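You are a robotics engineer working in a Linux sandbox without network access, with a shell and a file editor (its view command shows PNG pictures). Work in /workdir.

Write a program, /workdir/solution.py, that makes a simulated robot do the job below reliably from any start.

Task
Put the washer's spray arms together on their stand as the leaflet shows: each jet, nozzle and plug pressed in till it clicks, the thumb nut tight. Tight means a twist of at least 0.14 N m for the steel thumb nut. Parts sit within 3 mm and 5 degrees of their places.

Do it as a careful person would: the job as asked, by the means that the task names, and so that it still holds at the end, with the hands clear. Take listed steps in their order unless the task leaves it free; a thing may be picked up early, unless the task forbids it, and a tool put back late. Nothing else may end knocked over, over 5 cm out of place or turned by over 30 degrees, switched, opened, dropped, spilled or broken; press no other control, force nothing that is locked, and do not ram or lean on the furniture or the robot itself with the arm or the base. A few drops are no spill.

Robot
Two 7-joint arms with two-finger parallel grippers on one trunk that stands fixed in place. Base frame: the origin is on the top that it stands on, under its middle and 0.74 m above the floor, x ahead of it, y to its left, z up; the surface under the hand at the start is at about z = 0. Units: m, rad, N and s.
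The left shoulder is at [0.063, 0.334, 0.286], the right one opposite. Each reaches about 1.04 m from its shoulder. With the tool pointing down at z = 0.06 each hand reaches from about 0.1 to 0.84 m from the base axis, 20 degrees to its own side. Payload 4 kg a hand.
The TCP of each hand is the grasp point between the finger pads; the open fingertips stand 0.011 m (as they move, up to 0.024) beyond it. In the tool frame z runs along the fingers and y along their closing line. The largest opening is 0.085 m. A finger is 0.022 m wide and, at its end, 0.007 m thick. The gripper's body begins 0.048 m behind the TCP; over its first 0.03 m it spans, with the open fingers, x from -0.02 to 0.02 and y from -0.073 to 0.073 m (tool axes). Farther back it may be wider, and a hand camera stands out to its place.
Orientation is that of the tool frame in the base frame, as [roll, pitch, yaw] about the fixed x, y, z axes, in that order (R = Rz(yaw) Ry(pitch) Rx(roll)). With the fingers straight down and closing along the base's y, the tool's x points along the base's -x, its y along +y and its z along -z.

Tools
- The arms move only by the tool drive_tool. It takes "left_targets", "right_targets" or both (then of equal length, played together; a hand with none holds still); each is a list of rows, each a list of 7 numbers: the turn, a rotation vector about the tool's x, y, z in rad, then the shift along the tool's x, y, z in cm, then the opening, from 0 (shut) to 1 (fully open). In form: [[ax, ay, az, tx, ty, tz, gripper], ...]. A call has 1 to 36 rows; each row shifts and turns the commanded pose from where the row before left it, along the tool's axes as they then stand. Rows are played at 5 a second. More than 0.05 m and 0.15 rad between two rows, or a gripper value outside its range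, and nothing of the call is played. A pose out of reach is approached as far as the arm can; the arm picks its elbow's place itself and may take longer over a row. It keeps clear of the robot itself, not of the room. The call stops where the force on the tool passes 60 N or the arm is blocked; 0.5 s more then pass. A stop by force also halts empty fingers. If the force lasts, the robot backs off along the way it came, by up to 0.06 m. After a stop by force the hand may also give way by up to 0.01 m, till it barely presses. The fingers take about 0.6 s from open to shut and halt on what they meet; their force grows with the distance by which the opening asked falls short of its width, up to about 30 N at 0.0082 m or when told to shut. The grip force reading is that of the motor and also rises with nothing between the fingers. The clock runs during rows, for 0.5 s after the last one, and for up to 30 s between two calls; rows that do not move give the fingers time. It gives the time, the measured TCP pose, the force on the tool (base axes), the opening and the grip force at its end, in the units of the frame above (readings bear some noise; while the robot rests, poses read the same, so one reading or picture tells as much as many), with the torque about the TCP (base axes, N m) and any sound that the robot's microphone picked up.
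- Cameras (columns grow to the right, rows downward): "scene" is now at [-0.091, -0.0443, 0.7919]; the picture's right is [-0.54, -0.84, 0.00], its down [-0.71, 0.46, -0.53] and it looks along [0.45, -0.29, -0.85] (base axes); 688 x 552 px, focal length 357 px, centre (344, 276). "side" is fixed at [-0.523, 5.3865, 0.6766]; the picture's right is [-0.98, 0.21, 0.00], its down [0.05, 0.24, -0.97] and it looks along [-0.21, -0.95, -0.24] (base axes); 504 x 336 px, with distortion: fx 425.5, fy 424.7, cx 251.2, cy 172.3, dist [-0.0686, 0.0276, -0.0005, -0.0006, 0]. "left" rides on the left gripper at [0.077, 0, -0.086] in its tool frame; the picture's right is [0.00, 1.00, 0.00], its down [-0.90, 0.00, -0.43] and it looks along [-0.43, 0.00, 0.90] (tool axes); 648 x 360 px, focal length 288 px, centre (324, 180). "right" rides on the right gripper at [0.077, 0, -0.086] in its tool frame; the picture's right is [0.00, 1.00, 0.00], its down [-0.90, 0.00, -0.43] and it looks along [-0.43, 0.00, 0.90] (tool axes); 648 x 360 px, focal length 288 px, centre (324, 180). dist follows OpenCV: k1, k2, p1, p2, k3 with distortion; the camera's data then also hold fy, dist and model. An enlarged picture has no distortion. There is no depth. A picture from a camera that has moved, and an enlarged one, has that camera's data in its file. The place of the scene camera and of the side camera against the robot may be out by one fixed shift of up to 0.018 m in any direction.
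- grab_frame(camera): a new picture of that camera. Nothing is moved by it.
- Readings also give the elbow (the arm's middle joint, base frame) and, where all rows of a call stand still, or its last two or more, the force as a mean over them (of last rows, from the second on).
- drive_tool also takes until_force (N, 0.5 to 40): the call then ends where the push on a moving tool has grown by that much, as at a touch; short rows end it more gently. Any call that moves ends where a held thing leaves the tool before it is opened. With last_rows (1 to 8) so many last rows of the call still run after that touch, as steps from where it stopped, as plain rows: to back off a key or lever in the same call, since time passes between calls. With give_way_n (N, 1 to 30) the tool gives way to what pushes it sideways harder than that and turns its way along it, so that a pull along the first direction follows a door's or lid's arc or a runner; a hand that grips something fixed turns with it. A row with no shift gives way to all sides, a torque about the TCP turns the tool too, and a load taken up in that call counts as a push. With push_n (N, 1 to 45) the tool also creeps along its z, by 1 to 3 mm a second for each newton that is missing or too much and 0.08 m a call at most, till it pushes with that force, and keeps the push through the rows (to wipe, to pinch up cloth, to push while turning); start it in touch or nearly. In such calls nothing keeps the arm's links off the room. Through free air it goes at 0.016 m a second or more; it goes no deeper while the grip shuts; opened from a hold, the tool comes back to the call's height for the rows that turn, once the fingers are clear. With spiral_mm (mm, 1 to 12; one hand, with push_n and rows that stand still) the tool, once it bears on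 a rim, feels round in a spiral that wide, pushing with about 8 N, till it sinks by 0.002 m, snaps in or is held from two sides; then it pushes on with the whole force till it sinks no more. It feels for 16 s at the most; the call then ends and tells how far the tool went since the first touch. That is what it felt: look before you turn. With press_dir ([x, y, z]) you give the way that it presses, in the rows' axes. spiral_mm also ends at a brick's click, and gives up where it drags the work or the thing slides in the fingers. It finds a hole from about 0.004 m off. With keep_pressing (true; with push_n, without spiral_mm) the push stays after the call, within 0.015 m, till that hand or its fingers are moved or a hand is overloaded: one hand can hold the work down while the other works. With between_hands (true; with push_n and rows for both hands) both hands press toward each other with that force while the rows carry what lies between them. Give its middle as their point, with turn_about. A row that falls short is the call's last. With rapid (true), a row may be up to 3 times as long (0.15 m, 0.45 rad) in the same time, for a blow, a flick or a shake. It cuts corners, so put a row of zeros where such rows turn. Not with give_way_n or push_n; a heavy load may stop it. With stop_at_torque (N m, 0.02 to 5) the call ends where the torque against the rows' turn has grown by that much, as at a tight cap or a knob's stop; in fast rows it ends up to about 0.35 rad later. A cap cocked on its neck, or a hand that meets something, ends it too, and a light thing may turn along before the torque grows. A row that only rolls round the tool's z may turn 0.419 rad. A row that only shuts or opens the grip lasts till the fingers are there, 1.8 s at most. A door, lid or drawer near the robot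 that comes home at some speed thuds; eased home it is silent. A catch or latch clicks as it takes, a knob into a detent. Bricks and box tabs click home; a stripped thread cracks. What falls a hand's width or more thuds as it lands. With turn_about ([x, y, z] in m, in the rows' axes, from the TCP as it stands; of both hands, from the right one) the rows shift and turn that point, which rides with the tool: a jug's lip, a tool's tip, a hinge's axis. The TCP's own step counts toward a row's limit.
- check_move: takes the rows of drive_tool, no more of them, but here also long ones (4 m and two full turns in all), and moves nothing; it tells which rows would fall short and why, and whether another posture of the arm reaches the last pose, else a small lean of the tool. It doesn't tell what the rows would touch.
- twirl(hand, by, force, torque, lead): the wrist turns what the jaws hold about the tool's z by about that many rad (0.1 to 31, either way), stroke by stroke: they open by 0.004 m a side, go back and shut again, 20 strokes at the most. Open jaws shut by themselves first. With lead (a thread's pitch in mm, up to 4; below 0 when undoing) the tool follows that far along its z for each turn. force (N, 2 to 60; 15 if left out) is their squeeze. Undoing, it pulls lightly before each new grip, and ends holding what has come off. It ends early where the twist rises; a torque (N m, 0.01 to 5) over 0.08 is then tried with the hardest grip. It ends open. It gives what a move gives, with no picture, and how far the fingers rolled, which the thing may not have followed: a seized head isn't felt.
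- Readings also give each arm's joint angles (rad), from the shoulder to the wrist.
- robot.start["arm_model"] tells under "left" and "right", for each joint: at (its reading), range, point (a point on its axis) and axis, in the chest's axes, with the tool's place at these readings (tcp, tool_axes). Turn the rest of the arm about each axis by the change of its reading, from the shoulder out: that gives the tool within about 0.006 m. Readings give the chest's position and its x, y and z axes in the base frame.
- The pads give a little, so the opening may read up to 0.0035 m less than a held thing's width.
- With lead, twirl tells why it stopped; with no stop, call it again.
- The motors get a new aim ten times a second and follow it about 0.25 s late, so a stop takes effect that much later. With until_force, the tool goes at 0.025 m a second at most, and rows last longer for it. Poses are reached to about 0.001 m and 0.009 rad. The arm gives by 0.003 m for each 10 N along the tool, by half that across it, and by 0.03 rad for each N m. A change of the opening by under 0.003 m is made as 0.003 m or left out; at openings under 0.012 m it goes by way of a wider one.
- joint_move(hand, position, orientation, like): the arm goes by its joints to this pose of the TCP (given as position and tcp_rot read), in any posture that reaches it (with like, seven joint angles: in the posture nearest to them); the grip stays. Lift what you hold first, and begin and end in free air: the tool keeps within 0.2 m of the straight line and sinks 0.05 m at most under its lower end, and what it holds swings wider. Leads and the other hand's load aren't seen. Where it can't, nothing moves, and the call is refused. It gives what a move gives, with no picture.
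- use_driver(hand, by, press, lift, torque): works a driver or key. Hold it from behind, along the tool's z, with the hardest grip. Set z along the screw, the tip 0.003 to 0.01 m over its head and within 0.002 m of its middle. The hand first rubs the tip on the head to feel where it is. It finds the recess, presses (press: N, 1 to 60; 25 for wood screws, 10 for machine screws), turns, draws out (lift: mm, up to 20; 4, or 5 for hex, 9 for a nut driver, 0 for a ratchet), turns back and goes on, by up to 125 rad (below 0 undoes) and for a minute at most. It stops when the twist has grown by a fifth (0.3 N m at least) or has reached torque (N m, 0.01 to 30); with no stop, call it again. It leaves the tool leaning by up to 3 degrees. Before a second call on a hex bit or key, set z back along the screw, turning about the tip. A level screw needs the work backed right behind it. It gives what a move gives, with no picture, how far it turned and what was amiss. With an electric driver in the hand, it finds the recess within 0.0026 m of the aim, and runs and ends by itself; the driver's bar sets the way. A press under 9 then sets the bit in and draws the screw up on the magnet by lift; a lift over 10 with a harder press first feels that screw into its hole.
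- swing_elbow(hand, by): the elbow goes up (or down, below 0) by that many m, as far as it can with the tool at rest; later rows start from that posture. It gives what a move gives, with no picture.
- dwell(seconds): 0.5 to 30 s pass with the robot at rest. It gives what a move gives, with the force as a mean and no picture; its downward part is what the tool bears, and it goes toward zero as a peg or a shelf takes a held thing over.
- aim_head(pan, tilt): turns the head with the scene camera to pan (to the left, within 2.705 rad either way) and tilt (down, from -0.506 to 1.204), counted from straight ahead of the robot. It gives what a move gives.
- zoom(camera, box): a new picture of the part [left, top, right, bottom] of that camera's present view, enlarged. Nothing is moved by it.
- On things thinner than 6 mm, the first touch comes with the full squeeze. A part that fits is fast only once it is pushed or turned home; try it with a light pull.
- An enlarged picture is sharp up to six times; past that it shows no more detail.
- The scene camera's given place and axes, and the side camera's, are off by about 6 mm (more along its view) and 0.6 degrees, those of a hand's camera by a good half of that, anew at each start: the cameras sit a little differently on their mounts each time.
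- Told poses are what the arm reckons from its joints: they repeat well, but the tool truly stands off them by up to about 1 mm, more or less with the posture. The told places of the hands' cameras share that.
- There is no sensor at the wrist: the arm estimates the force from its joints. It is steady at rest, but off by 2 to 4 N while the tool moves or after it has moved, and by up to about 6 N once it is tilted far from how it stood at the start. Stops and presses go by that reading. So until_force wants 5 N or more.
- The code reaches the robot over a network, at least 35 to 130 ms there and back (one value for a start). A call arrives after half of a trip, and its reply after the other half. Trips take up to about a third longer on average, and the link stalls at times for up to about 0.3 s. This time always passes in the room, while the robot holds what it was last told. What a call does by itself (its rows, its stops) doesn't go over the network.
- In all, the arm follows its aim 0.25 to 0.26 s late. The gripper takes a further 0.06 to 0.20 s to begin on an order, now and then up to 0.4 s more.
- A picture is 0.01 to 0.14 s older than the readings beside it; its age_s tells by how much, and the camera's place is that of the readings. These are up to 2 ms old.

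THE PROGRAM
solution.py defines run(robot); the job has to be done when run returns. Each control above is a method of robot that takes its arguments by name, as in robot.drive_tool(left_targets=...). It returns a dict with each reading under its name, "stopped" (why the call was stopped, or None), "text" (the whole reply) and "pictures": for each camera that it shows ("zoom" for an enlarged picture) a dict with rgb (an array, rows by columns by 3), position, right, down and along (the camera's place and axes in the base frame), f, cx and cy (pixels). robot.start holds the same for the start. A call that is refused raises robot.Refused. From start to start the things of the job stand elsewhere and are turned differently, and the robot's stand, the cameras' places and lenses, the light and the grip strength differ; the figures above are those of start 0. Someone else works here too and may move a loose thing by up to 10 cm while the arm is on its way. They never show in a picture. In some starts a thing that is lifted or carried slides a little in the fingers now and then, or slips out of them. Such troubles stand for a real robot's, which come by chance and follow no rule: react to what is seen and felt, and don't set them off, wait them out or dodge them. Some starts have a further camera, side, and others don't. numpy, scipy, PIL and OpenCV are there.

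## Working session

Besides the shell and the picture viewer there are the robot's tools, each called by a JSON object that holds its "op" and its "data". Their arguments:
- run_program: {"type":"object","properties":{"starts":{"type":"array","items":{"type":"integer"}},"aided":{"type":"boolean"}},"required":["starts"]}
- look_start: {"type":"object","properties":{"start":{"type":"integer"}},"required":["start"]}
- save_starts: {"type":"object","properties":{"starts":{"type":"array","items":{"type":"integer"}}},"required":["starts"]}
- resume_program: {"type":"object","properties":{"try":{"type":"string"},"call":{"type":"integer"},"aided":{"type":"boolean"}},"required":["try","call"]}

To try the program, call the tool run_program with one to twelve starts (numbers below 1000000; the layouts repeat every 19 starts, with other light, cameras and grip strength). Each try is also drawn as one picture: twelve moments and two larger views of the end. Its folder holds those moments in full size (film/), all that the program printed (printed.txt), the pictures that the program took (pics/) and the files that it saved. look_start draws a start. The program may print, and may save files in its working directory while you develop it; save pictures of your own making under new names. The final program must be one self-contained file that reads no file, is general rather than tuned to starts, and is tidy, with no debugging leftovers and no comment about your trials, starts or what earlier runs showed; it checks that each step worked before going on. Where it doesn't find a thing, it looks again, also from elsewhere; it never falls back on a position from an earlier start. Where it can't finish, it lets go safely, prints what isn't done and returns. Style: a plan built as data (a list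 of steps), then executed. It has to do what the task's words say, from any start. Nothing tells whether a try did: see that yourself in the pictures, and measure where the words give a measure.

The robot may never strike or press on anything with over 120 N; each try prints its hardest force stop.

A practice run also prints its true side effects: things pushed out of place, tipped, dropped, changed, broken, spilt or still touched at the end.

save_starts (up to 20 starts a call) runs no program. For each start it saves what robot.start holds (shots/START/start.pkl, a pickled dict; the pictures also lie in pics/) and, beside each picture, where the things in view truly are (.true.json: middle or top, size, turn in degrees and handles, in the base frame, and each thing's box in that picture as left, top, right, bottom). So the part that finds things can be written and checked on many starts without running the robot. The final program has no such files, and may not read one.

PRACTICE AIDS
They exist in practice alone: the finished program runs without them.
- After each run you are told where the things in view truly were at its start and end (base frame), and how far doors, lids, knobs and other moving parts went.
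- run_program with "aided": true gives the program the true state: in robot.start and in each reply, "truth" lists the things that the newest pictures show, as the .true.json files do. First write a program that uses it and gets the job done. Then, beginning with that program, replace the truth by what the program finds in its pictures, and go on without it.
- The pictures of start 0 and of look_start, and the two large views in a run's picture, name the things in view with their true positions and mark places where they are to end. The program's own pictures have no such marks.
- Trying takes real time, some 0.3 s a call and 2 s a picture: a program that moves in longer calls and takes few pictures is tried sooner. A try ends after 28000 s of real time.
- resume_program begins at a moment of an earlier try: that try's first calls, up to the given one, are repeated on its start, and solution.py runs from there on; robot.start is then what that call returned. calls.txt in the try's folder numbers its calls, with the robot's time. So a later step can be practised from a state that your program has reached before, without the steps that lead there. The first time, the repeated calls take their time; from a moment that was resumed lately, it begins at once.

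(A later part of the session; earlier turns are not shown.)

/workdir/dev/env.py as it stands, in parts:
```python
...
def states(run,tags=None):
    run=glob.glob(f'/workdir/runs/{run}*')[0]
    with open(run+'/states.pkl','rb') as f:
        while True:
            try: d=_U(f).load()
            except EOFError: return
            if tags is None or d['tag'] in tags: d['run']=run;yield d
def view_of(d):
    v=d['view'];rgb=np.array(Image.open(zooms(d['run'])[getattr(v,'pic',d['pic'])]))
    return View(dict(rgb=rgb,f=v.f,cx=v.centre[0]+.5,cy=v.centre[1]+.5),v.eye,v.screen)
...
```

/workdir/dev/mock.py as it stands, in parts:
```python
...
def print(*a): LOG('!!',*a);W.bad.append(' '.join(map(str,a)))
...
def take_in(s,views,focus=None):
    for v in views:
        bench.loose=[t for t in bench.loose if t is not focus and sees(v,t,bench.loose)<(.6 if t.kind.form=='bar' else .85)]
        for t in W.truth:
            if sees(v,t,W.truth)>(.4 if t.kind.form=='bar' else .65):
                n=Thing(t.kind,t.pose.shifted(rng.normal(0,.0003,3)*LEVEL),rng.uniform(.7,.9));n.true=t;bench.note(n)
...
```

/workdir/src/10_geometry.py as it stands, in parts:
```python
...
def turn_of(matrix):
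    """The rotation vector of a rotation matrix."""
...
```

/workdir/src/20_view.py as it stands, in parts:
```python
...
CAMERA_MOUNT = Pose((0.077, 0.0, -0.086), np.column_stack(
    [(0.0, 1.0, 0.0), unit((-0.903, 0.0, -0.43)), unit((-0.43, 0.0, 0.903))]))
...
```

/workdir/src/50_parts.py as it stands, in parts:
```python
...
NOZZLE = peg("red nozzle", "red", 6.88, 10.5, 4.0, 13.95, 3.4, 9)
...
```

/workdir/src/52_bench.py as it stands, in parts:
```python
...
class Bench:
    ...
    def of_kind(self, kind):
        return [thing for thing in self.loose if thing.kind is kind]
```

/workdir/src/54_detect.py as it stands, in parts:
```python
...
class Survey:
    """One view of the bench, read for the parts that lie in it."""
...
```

View /workdir/pics/m.png

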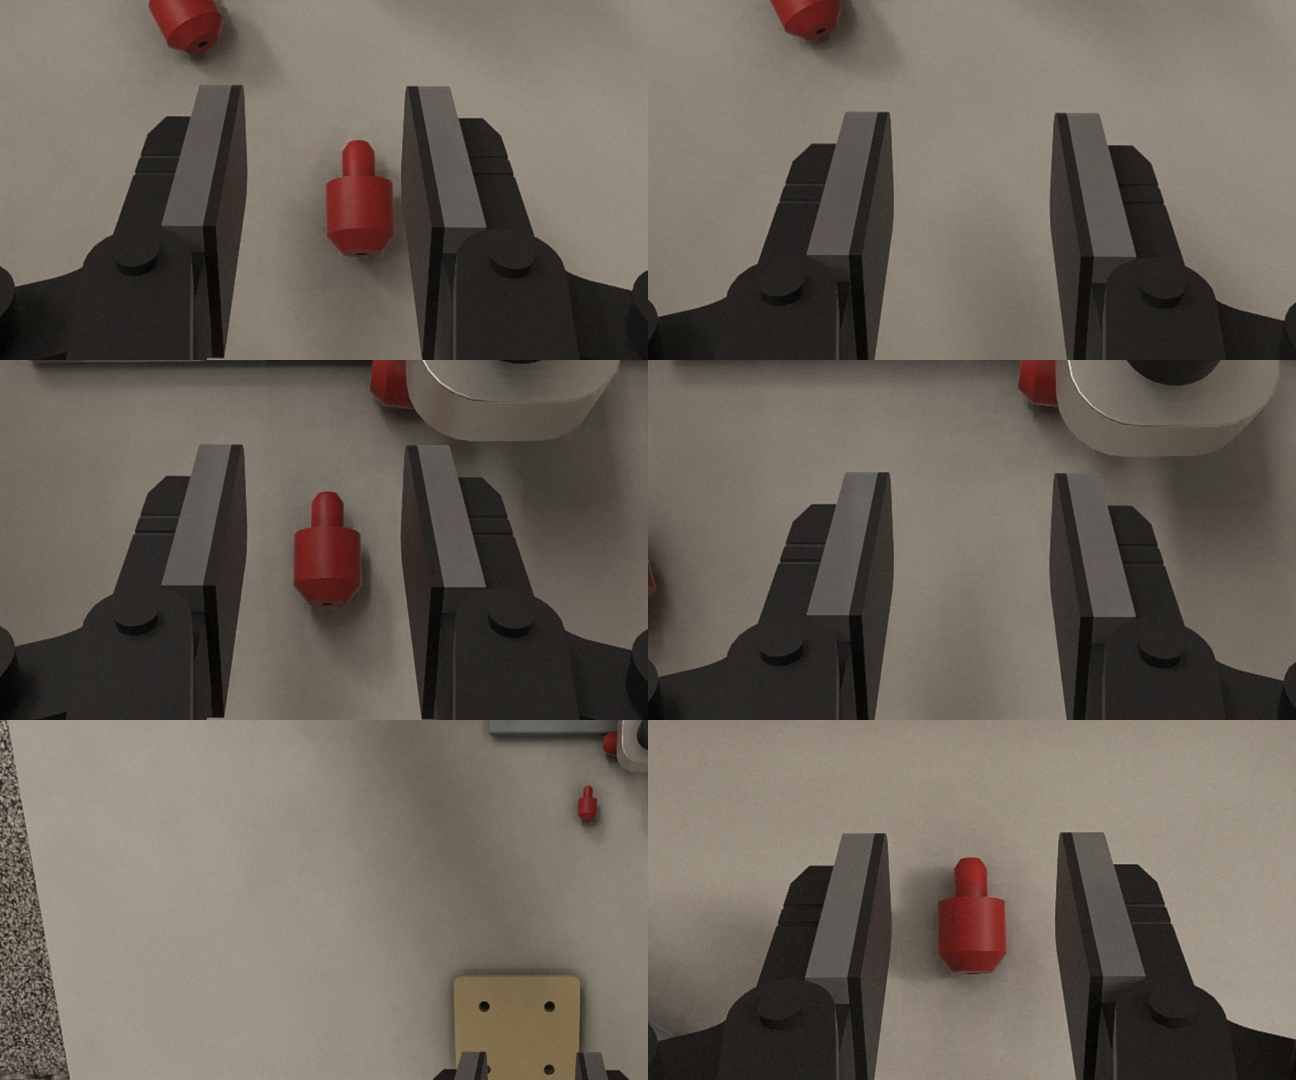

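```bash
cd /workdir && for s in 6 7; do echo == $s; grep -B1 "gripped.* 0.90\|gripped.* 1.02\|gripped.* 0.78\|did not close" runs/041_start$s/log.txt | grep -v "^--" | cut -c1-110 | paste - - | sed 's/  */ /g'; done; cat > /tmp/t.py <<'E'
exec(open('/workdir/dev/env.py').read())
for d in states('041_start6',('step','survey')):
    if d['tag']=='step': st=d
    if d['tag']=='survey' and d['pic'] in (90,98,102):
        v=view_of(d);b=d['bench'];Survey(v,b).take_in([NOZZLE],d['focus'])
        t=min(b.of_kind(NOZZLE),key=lambda t:np.linalg.norm(t.middle-d['focus'].middle));print(d['pic'],'mid',t.middle*1000,'axis',t.axis,t.merit,'eye',v.eye.p)
        print([np.round(x.middle*1000) for x in b.of_kind(NOZZLE)])
print([(a.side,(a.mount.p-CAMERA_MOUNT.p)*1000,np.degrees(turn_of(CAMERA_MOUNT.R.T@a.mount.R))) for a in st['fitter'].arms])
E
python3 /tmp/t.py
```

```text
== 6
#149 349s feel short 0.7 F [3.2 1. 0.8] w 28.8	#151 351s gripped blue jet 0.90 cost 0.00 w 16.8
#213 432s feel short 1.0 F [-0.9 3.5 -0.5] w 28.8	#215 435s gripped blue jet 0.78 cost 1.23 w 16.8
#271 509s feel short 1.0 F [-0.3 2.1 2.2] w 28.8	#273 511s gripped blue jet 0.90 cost 0.03 w 16.8
#332 586s feel short 0.5 F [ 3. -1.9 4.7] w 28.8	#334 589s gripped blue jet 0.78 cost 1.50 w 16.8
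#386 649s feel short 0.6 F [-1. -0.4 -0.3] w 28.8	#388 651s gripped orange jet 0.90 cost 0.00 w 16.8
#461 738s feel short 0.6 F [ 4.3 -3.1 4.1] w 29.7	#463 741s gripped orange jet 0.90 cost 0.00 w 16.8
#518 804s feel short 0.8 F [-2.9 3.4 -1.7] w 30.0	#520 806s gripped black end plug 0.78 cost 1.15 w 17.9
#596 931s feel short 0.2 F [-2. 1.6 -0.9] w 30.0	#598 933s gripped black end plug 0.90 cost 0.65 w 17.9
#700 1059s feel short 0.9 F [ 3.2 -3.2 5.1] w 26.0	#703 1062s !! fit the red nozzle: the fingers did not close on the red nozzle
#724 1117s feel short 0.7 F [ 4. -1.4 5.2] w 26.0	#727 1120s !! fit the red nozzle: the fingers did not close on the red nozzle
#745 1156s feel short 0.7 F [-1.1 2. 2.1] w 27.2	#747 1158s gripped red nozzle 0.78 cost 0.61 w 13.7
#829 1277s feel short 0.4 F [-4. 2.1 -3.2] w 26.0	#831 1279s gripped red nozzle 0.78 cost 0.50 w 13.7
#898 1356s feel short 0.7 F [ 1.9 -4.1 3.7] w 26.3	#900 1358s gripped red nozzle 0.90 cost 0.00 w 13.7
#970 1483s feel short 0.3 F [ 4. -1.6 3.1] w 26.0	#972 1486s gripped red nozzle 0.90 cost 0.18 w 13.7
#1006 1528s feel short 0.6 F [ 3.1 -2.6 3.8] w 25.5	#1008 1530s gripped red nozzle 0.90 cost 0.00 w 13.7
#1057 1583s feel short 1.1 F [ 4.1 -2.4 5.1] w 26.3	#1059 1585s gripped red nozzle 0.90 cost 0.00 w 13.7
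#1091 1651s feel short 0.7 F [-2.4 1.7 -1.6] w 26.3	#1093 1653s gripped red nozzle 0.90 cost 0.01 w 13.7
== 7
#207 506s feel short 1.0 F [0.6 2.1 2.1] w 28.9	#209 508s gripped blue jet 0.90 cost 0.51 w 16.9
#258 564s feel short 0.6 F [-0.8 3.7 2.1] w 28.9	#260 566s gripped blue jet 0.90 cost 0.65 w 16.9
#313 636s feel short 0.3 F [-1.4 -1.9 0.9] w 28.9	#316 639s !! fit the blue jet: the fingers did not close on the blue jet
#332 684s feel short 0.8 F [ 1.4 -0.7 0. ] w 28.9	#334 686s gripped blue jet 0.78 cost 1.40 w 16.9
#409 794s feel short 0.6 F [ 1.9 -0.6 -0.5] w 29.6	#411 796s gripped blue jet 0.90 cost 0.00 w 16.9
#465 869s feel short 0.5 F [1.1 1.1 0.5] w 28.3	#467 871s gripped orange jet 0.90 cost 0.00 w 16.9
#536 960s feel short 0.5 F [-0.8 2. 3.6] w 29.6	#538 962s gripped orange jet 0.90 cost 0.44 w 16.9
#591 1040s feel short 0.7 F [-3.2 -0.4 3.3] w 29.6	#593 1042s gripped black end plug 0.90 cost 0.39 w 17.9
#664 1122s feel short 0.5 F [-1.1 1.1 3.2] w 29.9	#666 1124s gripped black end plug 0.90 cost 0.00 w 17.9
#768 1261s feel short 0.6 F [ 0.1 1.3 -0.1] w 26.0	#770 1263s gripped red nozzle 0.90 cost 0.00 w 14.0
90 mid [ 350.447 -695.872    6.416] axis [-0.489 -0.873 -0.   ] 0.8834060763836648 eye [ 0.325 -0.727  0.18 ]
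[array([ 223., -372.,    6.]), array([ 429., -624.,    6.]), array([ 340., -637.,    7.]), array([ 350., -696.,    6.])]
98 mid [ 339.882 -637.821    6.693] axis [-0.012 -1.     0.001] 0.8317925805976358 eye [ 0.339 -0.679  0.18 ]
[array([ 223., -372.,    6.]), array([ 429., -625.,    7.]), array([ 340., -638.,    7.])]
102 mid [ 223.88  -372.393    6.7  ] axis [0.865 0.501 0.001] 0.8751719745255391 eye [ 0.245 -0.362  0.183]
[array([ 265., -636.,    7.]), array([ 429., -625.,    7.]), array([ 224., -372.,    7.])]
[('left', array([ 1.621, -0.728, -9.142]), array([ 0.068, -0.296,  0.299])), ('right', array([ 1.377,  0.128, -9.598]), array([-0.175, -0.228, -0.289]))]
```

```bash
cd /workdir && wc -l src/* && cat src/00_head.py src/10_geometry.py src/50_parts.py src/52_bench.py
```

```text
    14 src/00_head.py
   113 src/10_geometry.py
   111 src/20_view.py
    98 src/30_solids.py
   106 src/32_shapes.py
   119 src/34_fit.py
   137 src/40_robot_model.py
   112 src/42_router.py
   157 src/50_parts.py
   103 src/52_bench.py
   187 src/54_detect.py
   290 src/60_arm.py
   116 src/62_grasps.py
   101 src/70_scout.py
   252 src/72_planner.py
    69 src/74_gauges.py
   413 src/80_fitter.py
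   101 src/90_plan.py
  2599 total
"""Put the washer's spray arms together on their stand, as the leaflet shows."""
import contextlib
import copy
import functools
import heapq
import itertools
import math
import re
from collections import namedtuple

import cv2
import numpy as np
from scipy import ndimage
from scipy.spatial.transform import Rotation
# ---------------------------------------------------------------- geometry

UP, LEVEL = np.array([0.0, 0.0, 1.0]), np.array([1.0, 1.0, 0.0])
TOOL_DOWN = np.diag([-1.0, 1.0, -1.0])


def unit(v):
    v = np.asarray(v, float)
    return v / (np.linalg.norm(v, axis=-1, keepdims=True) + 1e-12)


def cross(a, b):
    return np.array([a[1] * b[2] - a[2] * b[1], a[2] * b[0] - a[0] * b[2], a[0] * b[1] - a[1] * b[0]])


def angle_between(a, b):
    normal = cross(a, b)
    return math.atan2(math.sqrt(normal @ normal), a @ b)


def wrap(angle, period=2 * math.pi):
    return (angle + period / 2) % period - period / 2


def heading(angle):
    return np.array([math.cos(angle), math.sin(angle), 0.0])


def turn(vector):
    """The rotation matrix of a rotation vector."""
    x, y, z = map(float, vector)
    angle = math.sqrt(x * x + y * y + z * z) or 1.0
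    s, c = math.sin(angle) / angle, 2 * (math.sin(angle / 2) / angle) ** 2
    return np.array([[1 - c * (y * y + z * z), c * x * y - s * z, c * x * z + s * y],
                     [c * x * y + s * z, 1 - c * (x * x + z * z), c * y * z - s * x],
                     [c * x * z - s * y, c * y * z + s * x, 1 - c * (x * x + y * y)]])


def turn_of(matrix):
    """The rotation vector of a rotation matrix."""
    skew = np.array([matrix[2, 1] - matrix[1, 2], matrix[0, 2] - matrix[2, 0], matrix[1, 0] - matrix[0, 1]]) / 2
    sine, cosine = math.sqrt(skew @ skew), (matrix[0, 0] + matrix[1, 1] + matrix[2, 2] - 1) / 2
    if cosine < -0.99:
        return Rotation.from_matrix(matrix).as_rotvec()
    return skew * (math.atan2(sine, cosine) / sine) if sine > 1e-9 else skew


def about_z(angle):
    c, s = math.cos(angle), math.sin(angle)
    return np.array([[c, -s, 0.0], [s, c, 0.0], [0.0, 0.0, 1.0]])


def about_y(angle):
    c, s = math.cos(angle), math.sin(angle)
    return np.array([[c, 0.0, s], [0.0, 1.0, 0.0], [-s, 0.0, c]])


def tool_axes(yaw, lean=0.0):
    """Fingers down, the camera on the side `yaw`; a positive lean lifts the camera's side."""
    return about_z(yaw + math.pi) @ TOOL_DOWN @ about_y(lean)


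class Pose:
    """A frame: its origin p and its axes, the columns of R."""

    def __init__(self, p=(0.0, 0.0, 0.0), R=None):
        self.p = np.array(p, float)
        self.R = np.eye(3) if R is None else R

    def __mul__(self, other):
        return Pose(self.p + self.R @ other.p, self.R @ other.R)

    def inverse(self):
        return Pose(-self.R.T @ self.p, self.R.T)

    def out(self, points):
        """Points of this frame, in the parent frame."""
        return np.asarray(points, float) @ self.R.T + self.p

    def into(self, points):
        """Points of the parent frame, in this frame."""
        return (np.asarray(points, float) - self.p) @ self.R

    def shifted(self, shift):
        return Pose(self.p + shift, self.R)

    def raised(self, height):
        return self.shifted(height * UP)

    def at_height(self, z):
        return self.raised(z - self.p[2])

    def apart(self, other):
        """The distance and the angle between two poses."""
        return np.linalg.norm(other.p - self.p), np.linalg.norm(turn_of(self.R.T @ other.R))

    def is_near(self, other, distance, angle):
        return all(np.less(self.apart(other), (distance, angle)))

    @property
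    def yaw(self):
        return math.atan2(self.R[1, 0], self.R[0, 0])


def flat_pose(x, y, yaw=0.0, z=0.0):
    return Pose((x, y, z), about_z(yaw))


def axis_pose(origin, axis):
    """A frame whose z runs along `axis`, and whose y is level."""
    z = unit(axis)
    y = unit(cross(UP, z)) if abs(z[2]) < 0.9999 else np.array([0.0, 1.0, 0.0])
    return Pose(origin, np.column_stack([cross(y, z), y, z]))
# ---------------------------------------------------------------- the stand and the parts (sizes in mm)

PLATE_TOP, FLANGE_TOP, SPINDLE_TOP = 0.006, 0.024, 0.1175
SADDLE_HALF = 0.00565
PLATE_HALF = np.array([0.104, 0.134])
HOLE_RADII = (4.65, 3.7)
SADDLES = ((106.0, 24.8, 33.7, 43.6, 0.0), (82.8, 18.7, 79.4, 88.8, math.pi / 2))


def box(low, high):
    return block(Pose(), np.array(low) / 1000, np.array(high) / 1000)


def saddle(distance, half_width, seat, top, yaw):
    """A fork that holds a spray arm, across the y axis and then turned by `yaw`."""
    ear = [(half_width, top - 2), (half_width - 2, top), (half_width - 3.7, top), (half_width - 5.7, top - 2),
           (half_width - 5.7, seat)]
    shape = prism([(-half_width, 6), (half_width, 6), *ear, *[(-x, y) for x, y in ear[::-1]]], -5.65, 5.65, 0.003)
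    shape.solids = [box((-half_width, 6, -5.65), (half_width, seat, 5.65))] + [
        box((side * half_width, seat, -5.65), (side * (half_width - 5.7), top, 5.65)) for side in (1, -1)]
    return shape.at(flat_pose(0, 0, yaw) * Pose((0.0, distance / 1000, 0.0), turn((math.pi / 2, 0.0, 0.0))))


def stand_shape():
    shape = prism(rounded(208, 267.5, 1, 1), 0, 6, 0.005)
    shape.solids = [box((-104, -134, 0), (104, 134, 6))]
    shape += lathe([(24, 6), (24, 10), (20, 10), (20, 24), (7, 24), (7, 102), (4, 106), (4, 116.5), (3, 117.5),
                    (0, 117.5)], 0.002)
    for *sizes, yaw in SADDLES:
        shape += saddle(*sizes, yaw) + saddle(*sizes, yaw + math.pi)
    return shape


def leaflet_shape():
    """The leaflet's outline and frame lines, from the middle of its foot; it leans back toward x."""
    shape = Shape()
    for (y0, z0), (y1, z1) in (
            *[((-210, z), (210, z)) for z in (0, 297)], *[((y, 0), (y, 297)) for y in (-210, 210)],
            *[((-202, z), (202, z)) for z in (93, 181)], ((0, 8), (0, 265)),
            *[((y, 93), (y, 265)) for y in (-101, 101)]):
        shape += line((0, y0, z0), (0, y1, z1), 0.008)
    shape.solids = [box((0, -210, -6), (30, 210, 297))]
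    shape = shape.at(Pose((0.0, 0.0, 0.006), about_y(math.radians(30.3))))
    shape.solids += [box((60, -210, 0), (193, 210, 100)), box((110, -210, 100), (193, 210, 190))]
    return shape


def pad_shape(opening):
    """The edges of the finger pads that the hand's own camera sees."""
    inner, tip = 500 * opening + 3.6 * opening, 1000 * fingertip(opening)
    base, shape = tip - 37.5, Shape()
    for side in (1, -1):
        for (x0, y0, z0), (x1, y1, z1) in (
                ((11, 6.65, base + 1), (11, 6.65, tip - 8)), ((11, 1.55, base + 1), (11, 1.55, tip - 5)),
                ((11, 2, base), (11, 6, base)), ((9.4, 1, tip - 1), (9.4, 6, tip - 1)),
                ((-11, 0, base + 3), (-11, 0, tip - 7)), ((-6, 0, tip), (6, 0, tip)),
                ((10, 1.55, base), (-10, 1.55, base))):
            shape += line((x0, side * (inner + y0), z0), (x1, side * (inner + y1), z1), 0.0007)
    return shape


class Kind:
    """A sort of part. Its form is a washer or a bar, with the origin under its middle, or a peg, with the origin
    in its shoulder, the head up and the stem down."""

    def __init__(self, name, form, colour, shape, radius, height, **sizes):
        self.name, self.form, self.colour, self.shape = name, form, colour, shape
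        self.radius, self.height = radius / 1000, height / 1000
        self.stem = sizes.get("stem", 0.0) / 1000
        self.half_length = sizes.get("half_length", radius) / 1000
        self.barrel = sizes.get("barrel", height) / 1000
        self.holes = [side * x / 1000 for x in sizes.get("holes", ()) for side in (1, -1)]
        self.points = np.vstack([surface(solid, 0.008) for solid in shape.solids])


def washer(name, colour, radius, height, hole, outer_chamfer, inner_chamfer, hub=0.0):
    """A ring; a narrower hub under it does not show from above."""
    shape = lathe([(hole, hub), (radius - outer_chamfer, hub), (radius, hub + outer_chamfer),
                   (radius, height - outer_chamfer), (radius - outer_chamfer, height), (hole + inner_chamfer, height),
                   (hole, height - inner_chamfer), (hole, hub)], 0.0015)
    shape.solids = [drum(Pose(), radius / 1000, 0.0, (height - inner_chamfer) / 1000)]
    return Kind(name, "washer", colour, shape, radius, height)


def bar(name, colour, length, width, height, corner, holes, hole_radius, hub):
    shape = prism(rounded(length, width, corner), 0, height, 0.004) + hub
    shape.solids.append(box((1 - length / 2, -width / 2, 0), (length / 2 - 1, width / 2, height)))
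    for x in holes:
        shape += bore(x, 0, height, hole_radius) + bore(-x, 0, height, hole_radius)
    return Kind(name, "bar", colour, shape, width / 2, height, half_length=length / 2, holes=holes)


def peg(name, colour, radius, barrel, crown, height, stem_radius, stem):
    shape = lathe([(0, -stem), (stem_radius - 1.3, -stem), (stem_radius, 1.9 - stem), (stem_radius, 0), (radius, 0),
                   (radius, barrel), (crown, height), (0, height)], 0.0007)
    return Kind(name, "peg", colour, shape, radius, height, stem=stem, barrel=barrel)


STAND, LEAFLET = stand_shape(), leaflet_shape()
RING = washer("bearing ring", "green", 18, 10, 7.5, 0.7, 1.1)
SLEEVE = washer("spacer sleeve", "black", 12.9, 22, 7.5, 0.5, 1.0)
BUSH = washer("brass bush", "yellow", 13.95, 8, 7.5, 0.5, 1.0)
NUT = washer("thumb nut", "steel", 14.95, 16, 4.35, 0.75, 0.45, hub=5.3)
WASH_ARM = bar("wash arm", "steel", 340, 35.9, 18, 12, (154, 122, 90, 55), HOLE_RADII[0], lathe(
    [(16.3, 18), (16.3, 23.4), (15.7, 24), (8.7, 24), (7.7, 23), (7.7, 20)], 0.002))
RINSE_ARM = bar("rinse arm", "grey", 250, 24, 16, 8, (106, 58), HOLE_RADII[1], bore(0, 0, 16, 7.3))
PLUG = peg("black end plug", "black", 8.8, 12.5, 7.3, 14.05, 4.4, 10)
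ORANGE_JET = peg("orange jet", "orange", 8.42, 11.1, 5.4, 15.1, 4.4, 10)
BLUE_JET = peg("blue jet", "blue", 8.42, 11.1, 5.4, 15.1, 4.4, 10)
NOZZLE = peg("red nozzle", "red", 6.88, 10.5, 4.0, 13.95, 3.4, 9)
KINDS = (WASH_ARM, RINSE_ARM, RING, SLEEVE, BUSH, NUT, PLUG, ORANGE_JET, BLUE_JET, NOZZLE)


class Thing:
    """A part at a pose, and how well the pictures bore that out."""

    def __init__(self, kind, pose, merit=1.0):
        self.kind, self.pose, self.merit = kind, pose, merit

    @property
    def middle(self):
        return self.pose.out((0.0, 0.0, self.kind.height / 2))

    @property
    def axis(self):
        return self.pose.R[:, 2]

    @property
    def points(self):
        return self.pose.out(self.kind.points)

    @property
    def foot(self):
        return self.points[:, 2].min()

    @property
    def is_lying(self):
        return abs(self.axis[2]) < 0.9

    def solids(self, margin=0.0):
        return moved(self.kind.shape.solids, self.pose, margin)

    def sinks_into(self, solids):
        return Solids(solids).clearance(np.vstack([self.points, self.middle])) < -0.003

    def overlaps(self, other):
        return self.sinks_into(other.solids()) or other.sinks_into(self.solids())


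def solids_of(things, margin=0.0):
    return [solid for thing in things for solid in thing.solids(margin)]


def resting(kind, middle, axis, level):
    """The pose of a part that rests at a level with its middle over a point; its axis is level, up or down."""
    height = kind.radius if abs(axis[2]) < 0.7 else kind.height / 2
    return axis_pose(np.array([middle[0], middle[1], level + height]) - np.array(axis) * kind.height / 2, axis)
# ---------------------------------------------------------------- what is known of the bench

WORK_AREA = np.array([(-0.45, -0.62), (0.4, 0.64)])
BOARD_TOP = 0.014


class Bench:
    """The stand; the leaflet and the work place, given in the stand's frame; and the parts, loose or fitted."""

    def __init__(self, stand, leaflet):
        self.stand, self.leaflet = stand, leaflet
        self.boards, self.loose, self.fitted = [], [], []
        self.chart = Chart(stand.p[:2] + WORK_AREA[0], stand.p[:2] + WORK_AREA[1], 0.003)
        self.wood = np.zeros(self.chart.shape, bool)

    def holds(self, points, border=0.0):
        local = self.stand.into(points)[..., :2]
        return np.all((local > WORK_AREA[0] + border) & (local < WORK_AREA[1] - border), axis=-1)

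    def furniture(self):
        """The skirting, the walls, the next work place, the robot's mast and the leaflet."""
        stand = self.stand
        solids = [block(stand, (0.41, -1.0, 0.0), (0.6, 2.0, 0.1), 0.005),
                  block(stand, (0.42, -1.0, 0.0), (0.6, 2.0, 1.5), 0.008),
                  block(stand, (-1.0, -0.8, 0.0), (0.6, -0.635, 1.5), 0.015),
                  block(stand, (0.1, 0.68, 0.0), (0.41, 1.6, 0.27), 0.015),
                  block(stand, (-0.45, 0.68, 0.0), (0.1, 1.6, 0.06), 0.015),
                  drum(Pose(), 0.051, 0.0, 0.09, 0.003),
                  block(Pose(), (-0.16, -0.028, 0.085), (0.079, 0.028, 0.111), 0.004),
                  block(Pose(), (-0.12, -0.02, 0.1), (0.02, 0.02, 0.6), 0.02),
                  block(Pose(), (-0.12, -0.045, 0.6), (0.045, 0.045, 0.9), 0.015)]
        return solids + moved(LEAFLET.solids, stand * self.leaflet, 0.009)

    def solids(self):
        plate, *uprights = moved(STAND.solids, self.stand)
        return (self.furniture() + self.boards + [plate] + moved(uprights, Pose(), 0.001)
                + solids_of(self.loose, 0.001) + solids_of(self.fitted))

    def shelves(self):
        """The level faces that a part may lie on, as boxes, the highest first."""
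        boxes = moved(STAND.solids[:1], self.stand) + self.boards
        boxes += [thing.solids()[-1] for thing in self.loose + self.fitted if thing.kind.form == "bar"]
        return sorted(boxes, key=lambda shelf: -shelf.pose.p[2] - shelf.half[2])

    def levels_along(self, view, pixel, height):
        """Each level on which a thing may rest that shows at a pixel with a point `height` over its foot,
        with that point."""
        found = []
        for shelf in self.shelves():
            level = shelf.pose.p[2] + shelf.half[2]
            point = view.on_plane(pixel, level + height)
            if level + height < view.eye.p[2] and np.all(np.abs(shelf.pose.into(point)[:2]) < shelf.half[:2]):
                found.append((level, point))
                if level < 0.03:
                    return found
        return found + [(0.0, view.on_plane(pixel, height))]

    def level_under(self, thing):
        for shelf in self.shelves():
            level = shelf.pose.p[2] + shelf.half[2]
            if level < thing.middle[2] and np.all(np.abs(shelf.pose.into(thing.middle)[:2]) < shelf.half[:2]):
                return level
        return 0.0

    def note_boards(self, view, is_wood, is_clear):
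        """Add a view's wooden pixels to the chart, and box in each wooden patch."""
        points = np.concatenate([self.chart.points(0.002), self.chart.points(BOARD_TOP)])
        seen, wood = (np.minimum(*np.split(view.sample(np.float32(mask), view.pixels(points), cv2.BORDER_CONSTANT), 2))
                      for mask in (is_clear, is_wood))
        is_steep = unit(view.eye.p - self.chart.points(0.0))[..., 2] > 0.65
        self.wood = np.where(is_steep & (seen > 0.99), wood > 0.3, self.wood)
        patches = ndimage.binary_opening(ndimage.binary_closing(self.wood), iterations=2)
        labels, count = ndimage.label(patches)
        self.boards = []
        for label in range(1, count + 1):
            cells = np.argwhere(labels == label)
            if len(cells) * self.chart.cell ** 2 > 0.0015:
                (x, y), sides, angle = cv2.minAreaRect(self.chart.place(cells, 0.0)[:, :2].astype(np.float32))
                half = np.array(sides) / 2 + self.chart.cell / 2
                frame = flat_pose(x, y, math.radians(angle))
                self.boards.append(block(frame, (*-half, 0.0), (*half, BOARD_TOP), 0.001))

    def note(self, thing):
        """Take in a sighting: of things that claim the same room, a bar stays, or else the better seen one."""
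        def rank(one):
            return one.kind.form == "bar", one.merit

        rivals = [known for known in self.loose
                  if known.kind is thing.kind and thing.kind.form == "bar" or known.overlaps(thing)]
        if all(rank(thing) > rank(rival) for rival in rivals):
            self.loose = [known for known in self.loose if known not in rivals] + [thing]

    @contextlib.contextmanager
    def without(self, thing):
        loose = self.loose
        self.loose = [other for other in loose if other is not thing]
        try:
            yield
        finally:
            self.loose = loose

    def of_kind(self, kind):
        return [thing for thing in self.loose if thing.kind is kind]
```

```bash
cd /workdir && cat src/60_arm.py src/62_grasps.py
```

```text
# ---------------------------------------------------------------- one arm

FRAME = np.array([648.0, 360.0])
FOCAL_LENGTH = 288.0


class Setback(Exception):
    """A step did not work this time."""


class Refusal(Setback):
    """The robot did not take a call."""


class Arm:
    """One arm with its hand and camera: plans its ways, drives it and keeps its readings."""

    def __init__(self, robot, side, readings):
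        self.robot, self.side, self.readings = robot, side, readings
        chest = Pose(readings["chest position"], np.transpose(readings["chest axes"]))
        self.chain = Chain(readings["arm_model"][side], chest)
        self.foot = drum(Pose((*self.chain.points[0][:2], 0.0)), 0.052, 0.0, self.chain.shoulder[2] + 0.06, 0.006)
        self.mount, self.is_calibrated = CAMERA_MOUNT, False
        self.aim, self.drift = self.measured(), np.zeros(3)
        self.grip = self.opening = self.width
        self.held = None
        self.clicks = 0
        self.bench = self.other = self.home = None
        self.note_camera(readings["pictures"].get(side))

    # readings

    def reading(self, name):
        return self.readings[f"{self.side}_{name}"]

    def measured(self):
        return Pose(self.reading("position"), Rotation.from_euler("xyz", self.reading("tcp_rot")).as_matrix())

    @property
    def pose(self):
        """Where the tool is, in the frame in which the pictures are measured."""
        return self.aim.shifted(self.drift)

    @property
    def joints(self):
        return np.array(self.reading("joint angles"))

    @property
    def width(self):
        return self.reading("gripper_width")

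    @property
    def force(self):
        return np.array(self.reading("force"))

    def call(self, control, **arguments):
        try:
            reply = getattr(self.robot, control)(**arguments)
        except self.robot.Refused as refusal:
            raise Refusal(f"{control} was refused: {refusal}") from refusal
        self.readings.update((key, value) for key, value in reply.items() if key != "pictures")
        self.clicks += bool(re.search("heard:.*(snap|click)", reply["text"]))
        return reply

    # pictures

    def note_camera(self, picture):
        """The tool's pose as a picture's camera tells it, which is steadier than the tool's own reading."""
        if picture is None:
            return None
        tool = told_pose(picture) * CAMERA_MOUNT.inverse()
        if np.linalg.norm(tool.p - self.aim.p) < 0.005:
            self.drift = tool.p - self.aim.p
        return tool

    def picture(self, box):
        return self.call("zoom", camera=self.side, box=[float(edge) for edge in box])["pictures"]["zoom"]

    def calibrate(self):
        """Find the camera's true place on the hand from the finger pads, wide open and half open."""
        pictures = []
        for opening, box in ((WIDEST, (130, 190, 518, 360)), (0.04, (216, 185, 432, 305))):
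            self.set_grip(opening)
            pictures.append((self.picture(box), self.width))
        mount, support = camera_mount(pictures)
        if support > 0.75:
            self.mount, self.is_calibrated = mount, True

    def screen(self):
        """What the robot and its load hide from this hand's camera."""
        hand = finger_solids(self.width) + palm_solids(self.width) + (self.held.solids() if self.held else [])
        return Solids(moved(hand, self.pose) + self.link_solids() + [self.foot, self.other.foot] + self.other.body())

    def look(self, box):
        picture = self.picture(box)
        return View(picture, self.note_camera(picture) * self.mount, self.screen())

    def frame_pixels(self, pose, points):
        """Where points show in the camera's whole picture with the tool at a pose."""
        local = (pose * self.mount).into(points)
        return FRAME / 2 + FOCAL_LENGTH * local[:, :2] / np.maximum(local[:, 2:], 1e-3)

    def look_at(self, points, border):
        """An enlarged view of the points and of a border round them."""
        points = np.reshape(points, (-1, 3))
        around = (points[:, None] + border * np.vstack([self.pose.R.T, -self.pose.R.T])).reshape(-1, 3)
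        pixels = np.clip(self.frame_pixels(self.pose, around), 0.0, FRAME)
        size = FRAME * np.clip((np.ptp(pixels, axis=0) / FRAME).max(), 1 / 6, 1.0)
        corner = np.clip((pixels.min(0) + pixels.max(0) - size) / 2, 0.0, FRAME - size)
        return self.look((*corner, *(corner + size)))

    # room

    def link_solids(self, pose=None):
        """The arm's links as they stand, or as they would with the tool at a pose."""
        links = self.chain.links(self.joints if pose is None else self.chain.posture(pose))[1]
        return [rod(a - 0.03 * unit(b - a), b + 0.03 * unit(b - a), radius) for a, b, radius in links]

    def body(self, pose=None):
        hand = finger_solids(self.width) + palm_solids(self.width) + wrist_solids()
        return moved(hand, pose or self.pose) + self.link_solids(pose)

    def obstacles(self, extra=(), other_at=None):
        """What the hand, and what the arm's links, have to keep off."""
        shared = self.bench.solids() + list(extra) + [self.other.foot] + moved(self.other.body(other_at), Pose(), 0.015)
        return Solids(shared + [self.foot]), Solids(shared)

    def router(self, extra=()):
        return Router(self.chain, self.opening, self.held, *self.obstacles(extra))

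    def ease(self, pose, solids):
        """How far the joints are from their ends at a pose, in rad; below zero where the arm cannot take it."""
        joints = self.chain.posture(pose)
        slack = self.chain.slack(joints)
        if slack > 0 and solids.clearance(*link_balls(self.chain.links(joints)[1])) < 0.012:
            return -1.0
        return slack

    # motion

    def rows(self, poses):
        rows, last = [], self.pose
        for pose in poses:
            step = last.inverse() * pose
            rows.append([float(x) for x in (*turn_of(step.R), *(100 * step.p), min(1.0, self.grip / WIDEST))])
            last = pose
        return rows

    def drive(self, poses, **options):
        """Play poses as rows. Tells why the arm stopped short, or None."""
        for first in range(0, len(poses), 36):
            some = poses[first:first + 36]
            reply = self.call("drive_tool", **{f"{self.side}_targets": self.rows(some)}, **options)
            self.aim = some[-1].shifted(-self.drift)
            stopped = reply["stopped"] or ("out of reach" if "out of reach" in reply["text"] else None)
            if stopped:
                self.resume()
                return stopped
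        return None

    def resume(self):
        """Take up the tool's pose after a call that ended somewhere else than its rows."""
        measured = self.measured()
        self.aim = Pose(measured.p, measured.R if self.aim.apart(measured)[1] > 0.012 else self.aim.R)

    def move(self, poses):
        stopped = self.drive(poses)
        if stopped:
            raise Setback(f"the {self.side} arm was stopped: {stopped}")

    def slide(self, goal, step=0.045):
        self.move(straight(self.pose, goal, step))

    def feel(self, goal, force, step=0.004):
        """Go straight to a goal, or as far as to a touch. Tells how far short of the goal the tool is."""
        self.drive(straight(self.pose, goal, step), until_force=force)
        return float(np.linalg.norm(self.measured().p + self.drift - goal.p))

    def bear_down(self, point, course, steering):
        """Push a point of the tool down step by step, and yield how far it has sunk and the force that it meets.
        `course` tells from the way gone under load, and from the load, how far aside the point is to be; what the arm
        yields sideways is made up for, and `steering` is the share of a miss that each step corrects."""
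        start, origin, rest = self.pose, self.measured().out(point), self.force[2]
        give, trim = self.chain.give(self.joints, point)[:, 2], np.zeros(3)
        down = touch = 0.0
        while down < 0.06:
            gone, load = self.measured().out(point) - origin, max(self.force[2] - rest, 0.0)
            yield -gone[2], load
            touch = gone[2] if load < 2 else touch
            aside = course(touch - gone[2], load)
            trim = np.clip(trim + steering * (aside - gone) * (load > 2), -0.003, 0.003)
            down += 0.001 + 1.5 * give[2] * (load > 1.5)
            self.slide(start.shifted((aside + trim - give * load) * LEVEL - down * UP))

    @contextlib.contextmanager
    def under_load(self):
        """While the arm yields to a load, take the tool to be where it is measured, not where it is told to be."""
        aim, drift = self.aim, self.drift
        self.aim = Pose(self.measured().p, aim.R)
        try:
            yield
        finally:
            self.aim, self.drift = aim, drift

        self.grip = opening
        self.move([self.pose])
        self.opening = max(self.width, opening)

    def lift(self, way):
        """Lift a part that has just been taken; where something overhangs it, draw it out first."""
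        router, start = self.router(), self.pose.raised(0.002)

        def is_free(out):
            poses = straight(start, out, 0.006) + straight(out, out.shifted(2 * way), 0.006)
            return all(router.gap(pose) > -0.001 for pose in poses) and self.ease(out, router.for_links) > 0.03

        outs = (start.shifted(length * heading(angle)) for length in (0.015, 0.03, 0.05) for angle in YAWS[::2])
        out = None if is_free(start) else next(filter(is_free, outs), None)
        if out:
            self.move([start] + straight(start, out, 0.008))
        self.slide(self.pose.shifted(way), 0.015)

    def swing(self, way):
        """Go by the joints from stop to stop, in shorter legs where one is refused. Tells whether the tool arrived."""
        stops = way[::-1]
        while stops:
            pose, joints = stops.pop()
            aim = pose.shifted(-self.drift)
            try:
                reply = self.call("joint_move", hand=self.side, position=aim.p.tolist(), like=joints.tolist(),
                                  orientation=Rotation.from_matrix(aim.R).as_euler("xyz").tolist())
            except Refusal:
                if np.abs(joints - self.joints).max() < 0.6:
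                    return False
                halfway = (joints + self.joints) / 2
                stops += [(pose, joints), (self.chain.forward(halfway)[0], halfway)]
                continue
            self.aim = aim
            if reply["stopped"]:
                self.resume()
                raise Setback(f"the {self.side} arm was stopped: {reply['stopped']}")
        return True

    def route(self, router, goal):
        """Go to a goal straight or by the joints. Tells whether there was a way."""
        if router.is_straight(self.joints, self.pose, goal):
            self.slide(goal)
            return True
        start, ways = self.aim, itertools.islice(router.ways(self.joints, self.pose, goal), 4)
        return any(self.aim is start and self.swing(way) for way in ways)

    def travel(self, goal, opening=None, extra=()):
        """Go to a goal by a safe way, with the fingers at `opening`. False if there is no such way."""
        if opening is not None and self.opening > opening:
            self.set_grip(opening)
        router, steps_left = self.router(extra), 4
        while not self.route(router, goal):
            step = router.step_back(self.joints, self.pose) if steps_left else None
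            if step is None:
                return False
            self.slide(step)
            steps_left -= 1
        if opening is not None and self.grip < opening:
            self.set_grip(opening)
        return True

    def can_slide(self, goal):
        reply = self.call("check_move", **{f"{self.side}_targets": self.rows(straight(self.pose, goal))})
        return "fall short" not in reply["text"]

    def take_bench(self, bench):
        """Note the bench, and choose a home: a high pose beside the work, as far out as the walls allow."""
        self.bench, shoulder, furniture = bench, self.chain.shoulder, Solids(bench.furniture())
        for bearing in math.copysign(1, shoulder[1]) * np.linspace(1.3, -0.2, 7):
            self.home = Pose(shoulder + 0.29 * heading(bearing), tool_axes(bearing)).at_height(0.39)
            if hand_gap(self.home, WIDEST, furniture) > 0.025:
                break

    @property
    def is_parked(self):
        return self.pose.is_near(self.home, 0.02, 0.2)

    def park(self):
        return self.is_parked or self.travel(self.home)

    def take_turn(self):
        """Have the other arm make room."""
        if not (self.other.park() or (self.park() and self.other.park())):
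            raise Setback(f"the {self.other.side} arm finds no way out of the work")
# ---------------------------------------------------------------- ways of holding a part

YAWS = np.arange(24) * math.pi / 12
FINGER_GAP = 0.0012
LEANS = (0.0, 0.27, -0.27, 0.52, -0.52, 0.66, -0.68, 0.8, 1.0)
FINE_LEANS = np.linspace(-0.75, 1.2, 27)

# `lie` is the part's pose once the fingers have closed and drawn it straight.
Grasp = namedtuple("Grasp", "cost pose width lie")


def pinch(point, floor, yaw, lean, width, by_front=False):
    """The tool's pose with the pads' lowest corner at the height `floor`, and their middle (or their front edge)
    level with a point."""
    height, slope = point[2] - floor, max(math.tan(abs(lean)), 1e-6)
    back, front = -height * slope, min(height / slope, 2 * PAD_HALF_WIDTH / math.cos(lean) - height * slope)
    side, axes = math.copysign(1, lean), tool_axes(yaw, lean)
    corner = point - height * UP - side * (front if by_front else (back + front) / 2) * heading(yaw)
    return Pose(corner - axes @ (-side * PAD_HALF_WIDTH, 0.0, fingertip(width)), axes)


def bar_grasps(thing, level):
    """Grasps across a spray arm, near its middle; the high ones clear the stand's plate."""
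    kind, width = thing.kind, 2 * thing.kind.radius
    offsets = (0.0, 0.01, -0.01, 0.02, -0.02, 0.03, -0.03) + (0.05, -0.05, 0.08, -0.08) * (kind is RINSE_ARM)
    for yaw, offset, lean, (high, floor) in itertools.product(
            (thing.pose.yaw, thing.pose.yaw + math.pi), offsets, (0.0, 0.2, -0.2, 0.4, -0.4, 0.6),
            ((0.0, 0.002), (1.0, PLATE_TOP + 0.002))):
        point = (*thing.pose.p[:2], level + 0.65 * kind.height + high * 0.002) + offset * heading(yaw)
        cost = (45 if kind is WASH_ARM else 20) * abs(offset) + 1.2 * abs(lean) + high
        yield Grasp(cost, pinch(point, level + floor, yaw, lean, width), width, thing.pose)


def upright_grasps(thing, level, leans):
    kind, width = thing.kind, 2 * thing.kind.radius
    floor = level + max(0.0015, kind.height - 0.012)
    point = np.array([*thing.middle[:2], (floor + 2 * (level + kind.height)) / 3])
    for yaw, lean in itertools.product(YAWS, leans):
        yield Grasp(abs(lean), pinch(point, floor, yaw, lean, width), width, thing.pose)


def axis_point(thing, level, z):
    """A point on the axis of a thing that lies on its side."""
    return np.array([*thing.pose.out((0.0, 0.0, z))[:2], level + thing.kind.radius])


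def lying_grasps(thing, level, leans):
    """Grasps across the barrel, also a little askew, and from end to end."""
    kind, width, floor = thing.kind, 2 * thing.kind.radius, level + FINGER_GAP
    stemward, centre = math.atan2(-thing.axis[1], -thing.axis[0]), Pose(axis_point(thing, level, kind.barrel / 2))
    for side, skew, lean in itertools.product((0.0, math.pi), (0.0, 0.2, -0.2, 0.38, -0.38), leans):
        pose = pinch(centre.p, floor, stemward + side + skew, lean, width)
        lie = centre * flat_pose(0, 0, skew) * centre.inverse() * thing.pose
        yield Grasp(0.8 * abs(lean) + 3 * abs(skew), pose, width, lie)
    length = kind.height + kind.stem
    for side, lean in itertools.product((math.pi / 2, -math.pi / 2), leans) if abs(thing.axis[2]) < 0.2 else ():
        pose = pinch(axis_point(thing, level, kind.height - length / 2), floor, stemward + side, lean, length)
        yield Grasp(0.7 + 0.8 * abs(lean), pose, length, thing.pose)


def head_grasps(thing, level):
    """Grasps of a lying peg from behind its head, which leave the stem standing out."""
    kind, width, stemward = thing.kind, 2 * thing.kind.radius, math.atan2(-thing.axis[1], -thing.axis[0])
    for cost, lean in ((0.0, 0.9), (0.25, 1.02), (0.5, 0.78)):
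        overhang = (2 * PAD_HALF_WIDTH * math.sin(lean) + FINGER_GAP - kind.radius) / math.tan(lean)
        front = axis_point(thing, level, float(np.clip(overhang + 0.0065 - kind.stem, 0.0042, 0.0056)))
        pose = pinch(front, level + FINGER_GAP, stemward, lean, width, by_front=True)
        yield Grasp(cost, pose, width, thing.pose)


def fitting_grasps(thing, level):
    """The grasps after which a part can be fitted."""
    if thing.kind.form == "bar":
        return bar_grasps(thing, level)
    if thing.kind.form == "peg":
        return head_grasps(thing, level) if abs(thing.axis[2]) < 0.2 else ()
    return () if thing.is_lying else upright_grasps(thing, level, (0.0,) if thing.kind is NUT else LEANS)


def all_grasps(thing, level):
    if thing.kind.form == "bar":
        return bar_grasps(thing, level)
    if thing.is_lying:
        return itertools.chain(lying_grasps(thing, level, LEANS), fitting_grasps(thing, level))
    return upright_grasps(thing, level, LEANS)


def tight_grasps(thing, level):
    """Grasps for a small thing in a tight spot: in finer steps, and also with the edge of the pads."""
    for grasp in (lying_grasps if thing.is_lying else upright_grasps)(thing, level, FINE_LEANS):
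        yaw, lean = yaw_and_lean(grasp.pose)
        for shift in (0.0, 0.004, -0.004, 0.0075, -0.0075) if abs(lean) < 0.35 else (0.0,):
            yield Grasp(grasp.cost + 100 * abs(shift), grasp.pose.shifted(shift * heading(yaw)), grasp.width, grasp.lie)


def finger_foot(pose, width):
    """The height of the pads' lowest corner."""
    return min(pose.out((x, y, fingertip(width)))[2] for x in (-PAD_HALF_WIDTH, PAD_HALF_WIDTH)
               for y in (-width / 2, width / 2))


def placing(held, width, goal, level):
    """The tool's pose that brings a held part to a goal, or as close over it as keeps the fingers above a level;
    and by how much that falls short."""
    pose = goal * held.pose.inverse()
    short = max(0.0, level + 0.0009 - finger_foot(pose, width))
    return pose.raised(short), short


def rolled(held, pose):
    """A lying part's pose, rolled about its axis so that the fingers that hold it point down as far as they can;
    for one that is held by its ends, also with the fingers leaning."""
    fingers, down = held.pose.R[2], -pose.R[2]
    upright = math.atan2(down[1], down[0]) - math.atan2(fingers[1], fingers[0])
    leans = (0.0, 0.3, -0.3, 0.6, -0.6) if abs(held.axis[1]) > 0.7 else (0.0,)
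    return [pose * flat_pose(0, 0, upright + lean) for lean in leans]
```

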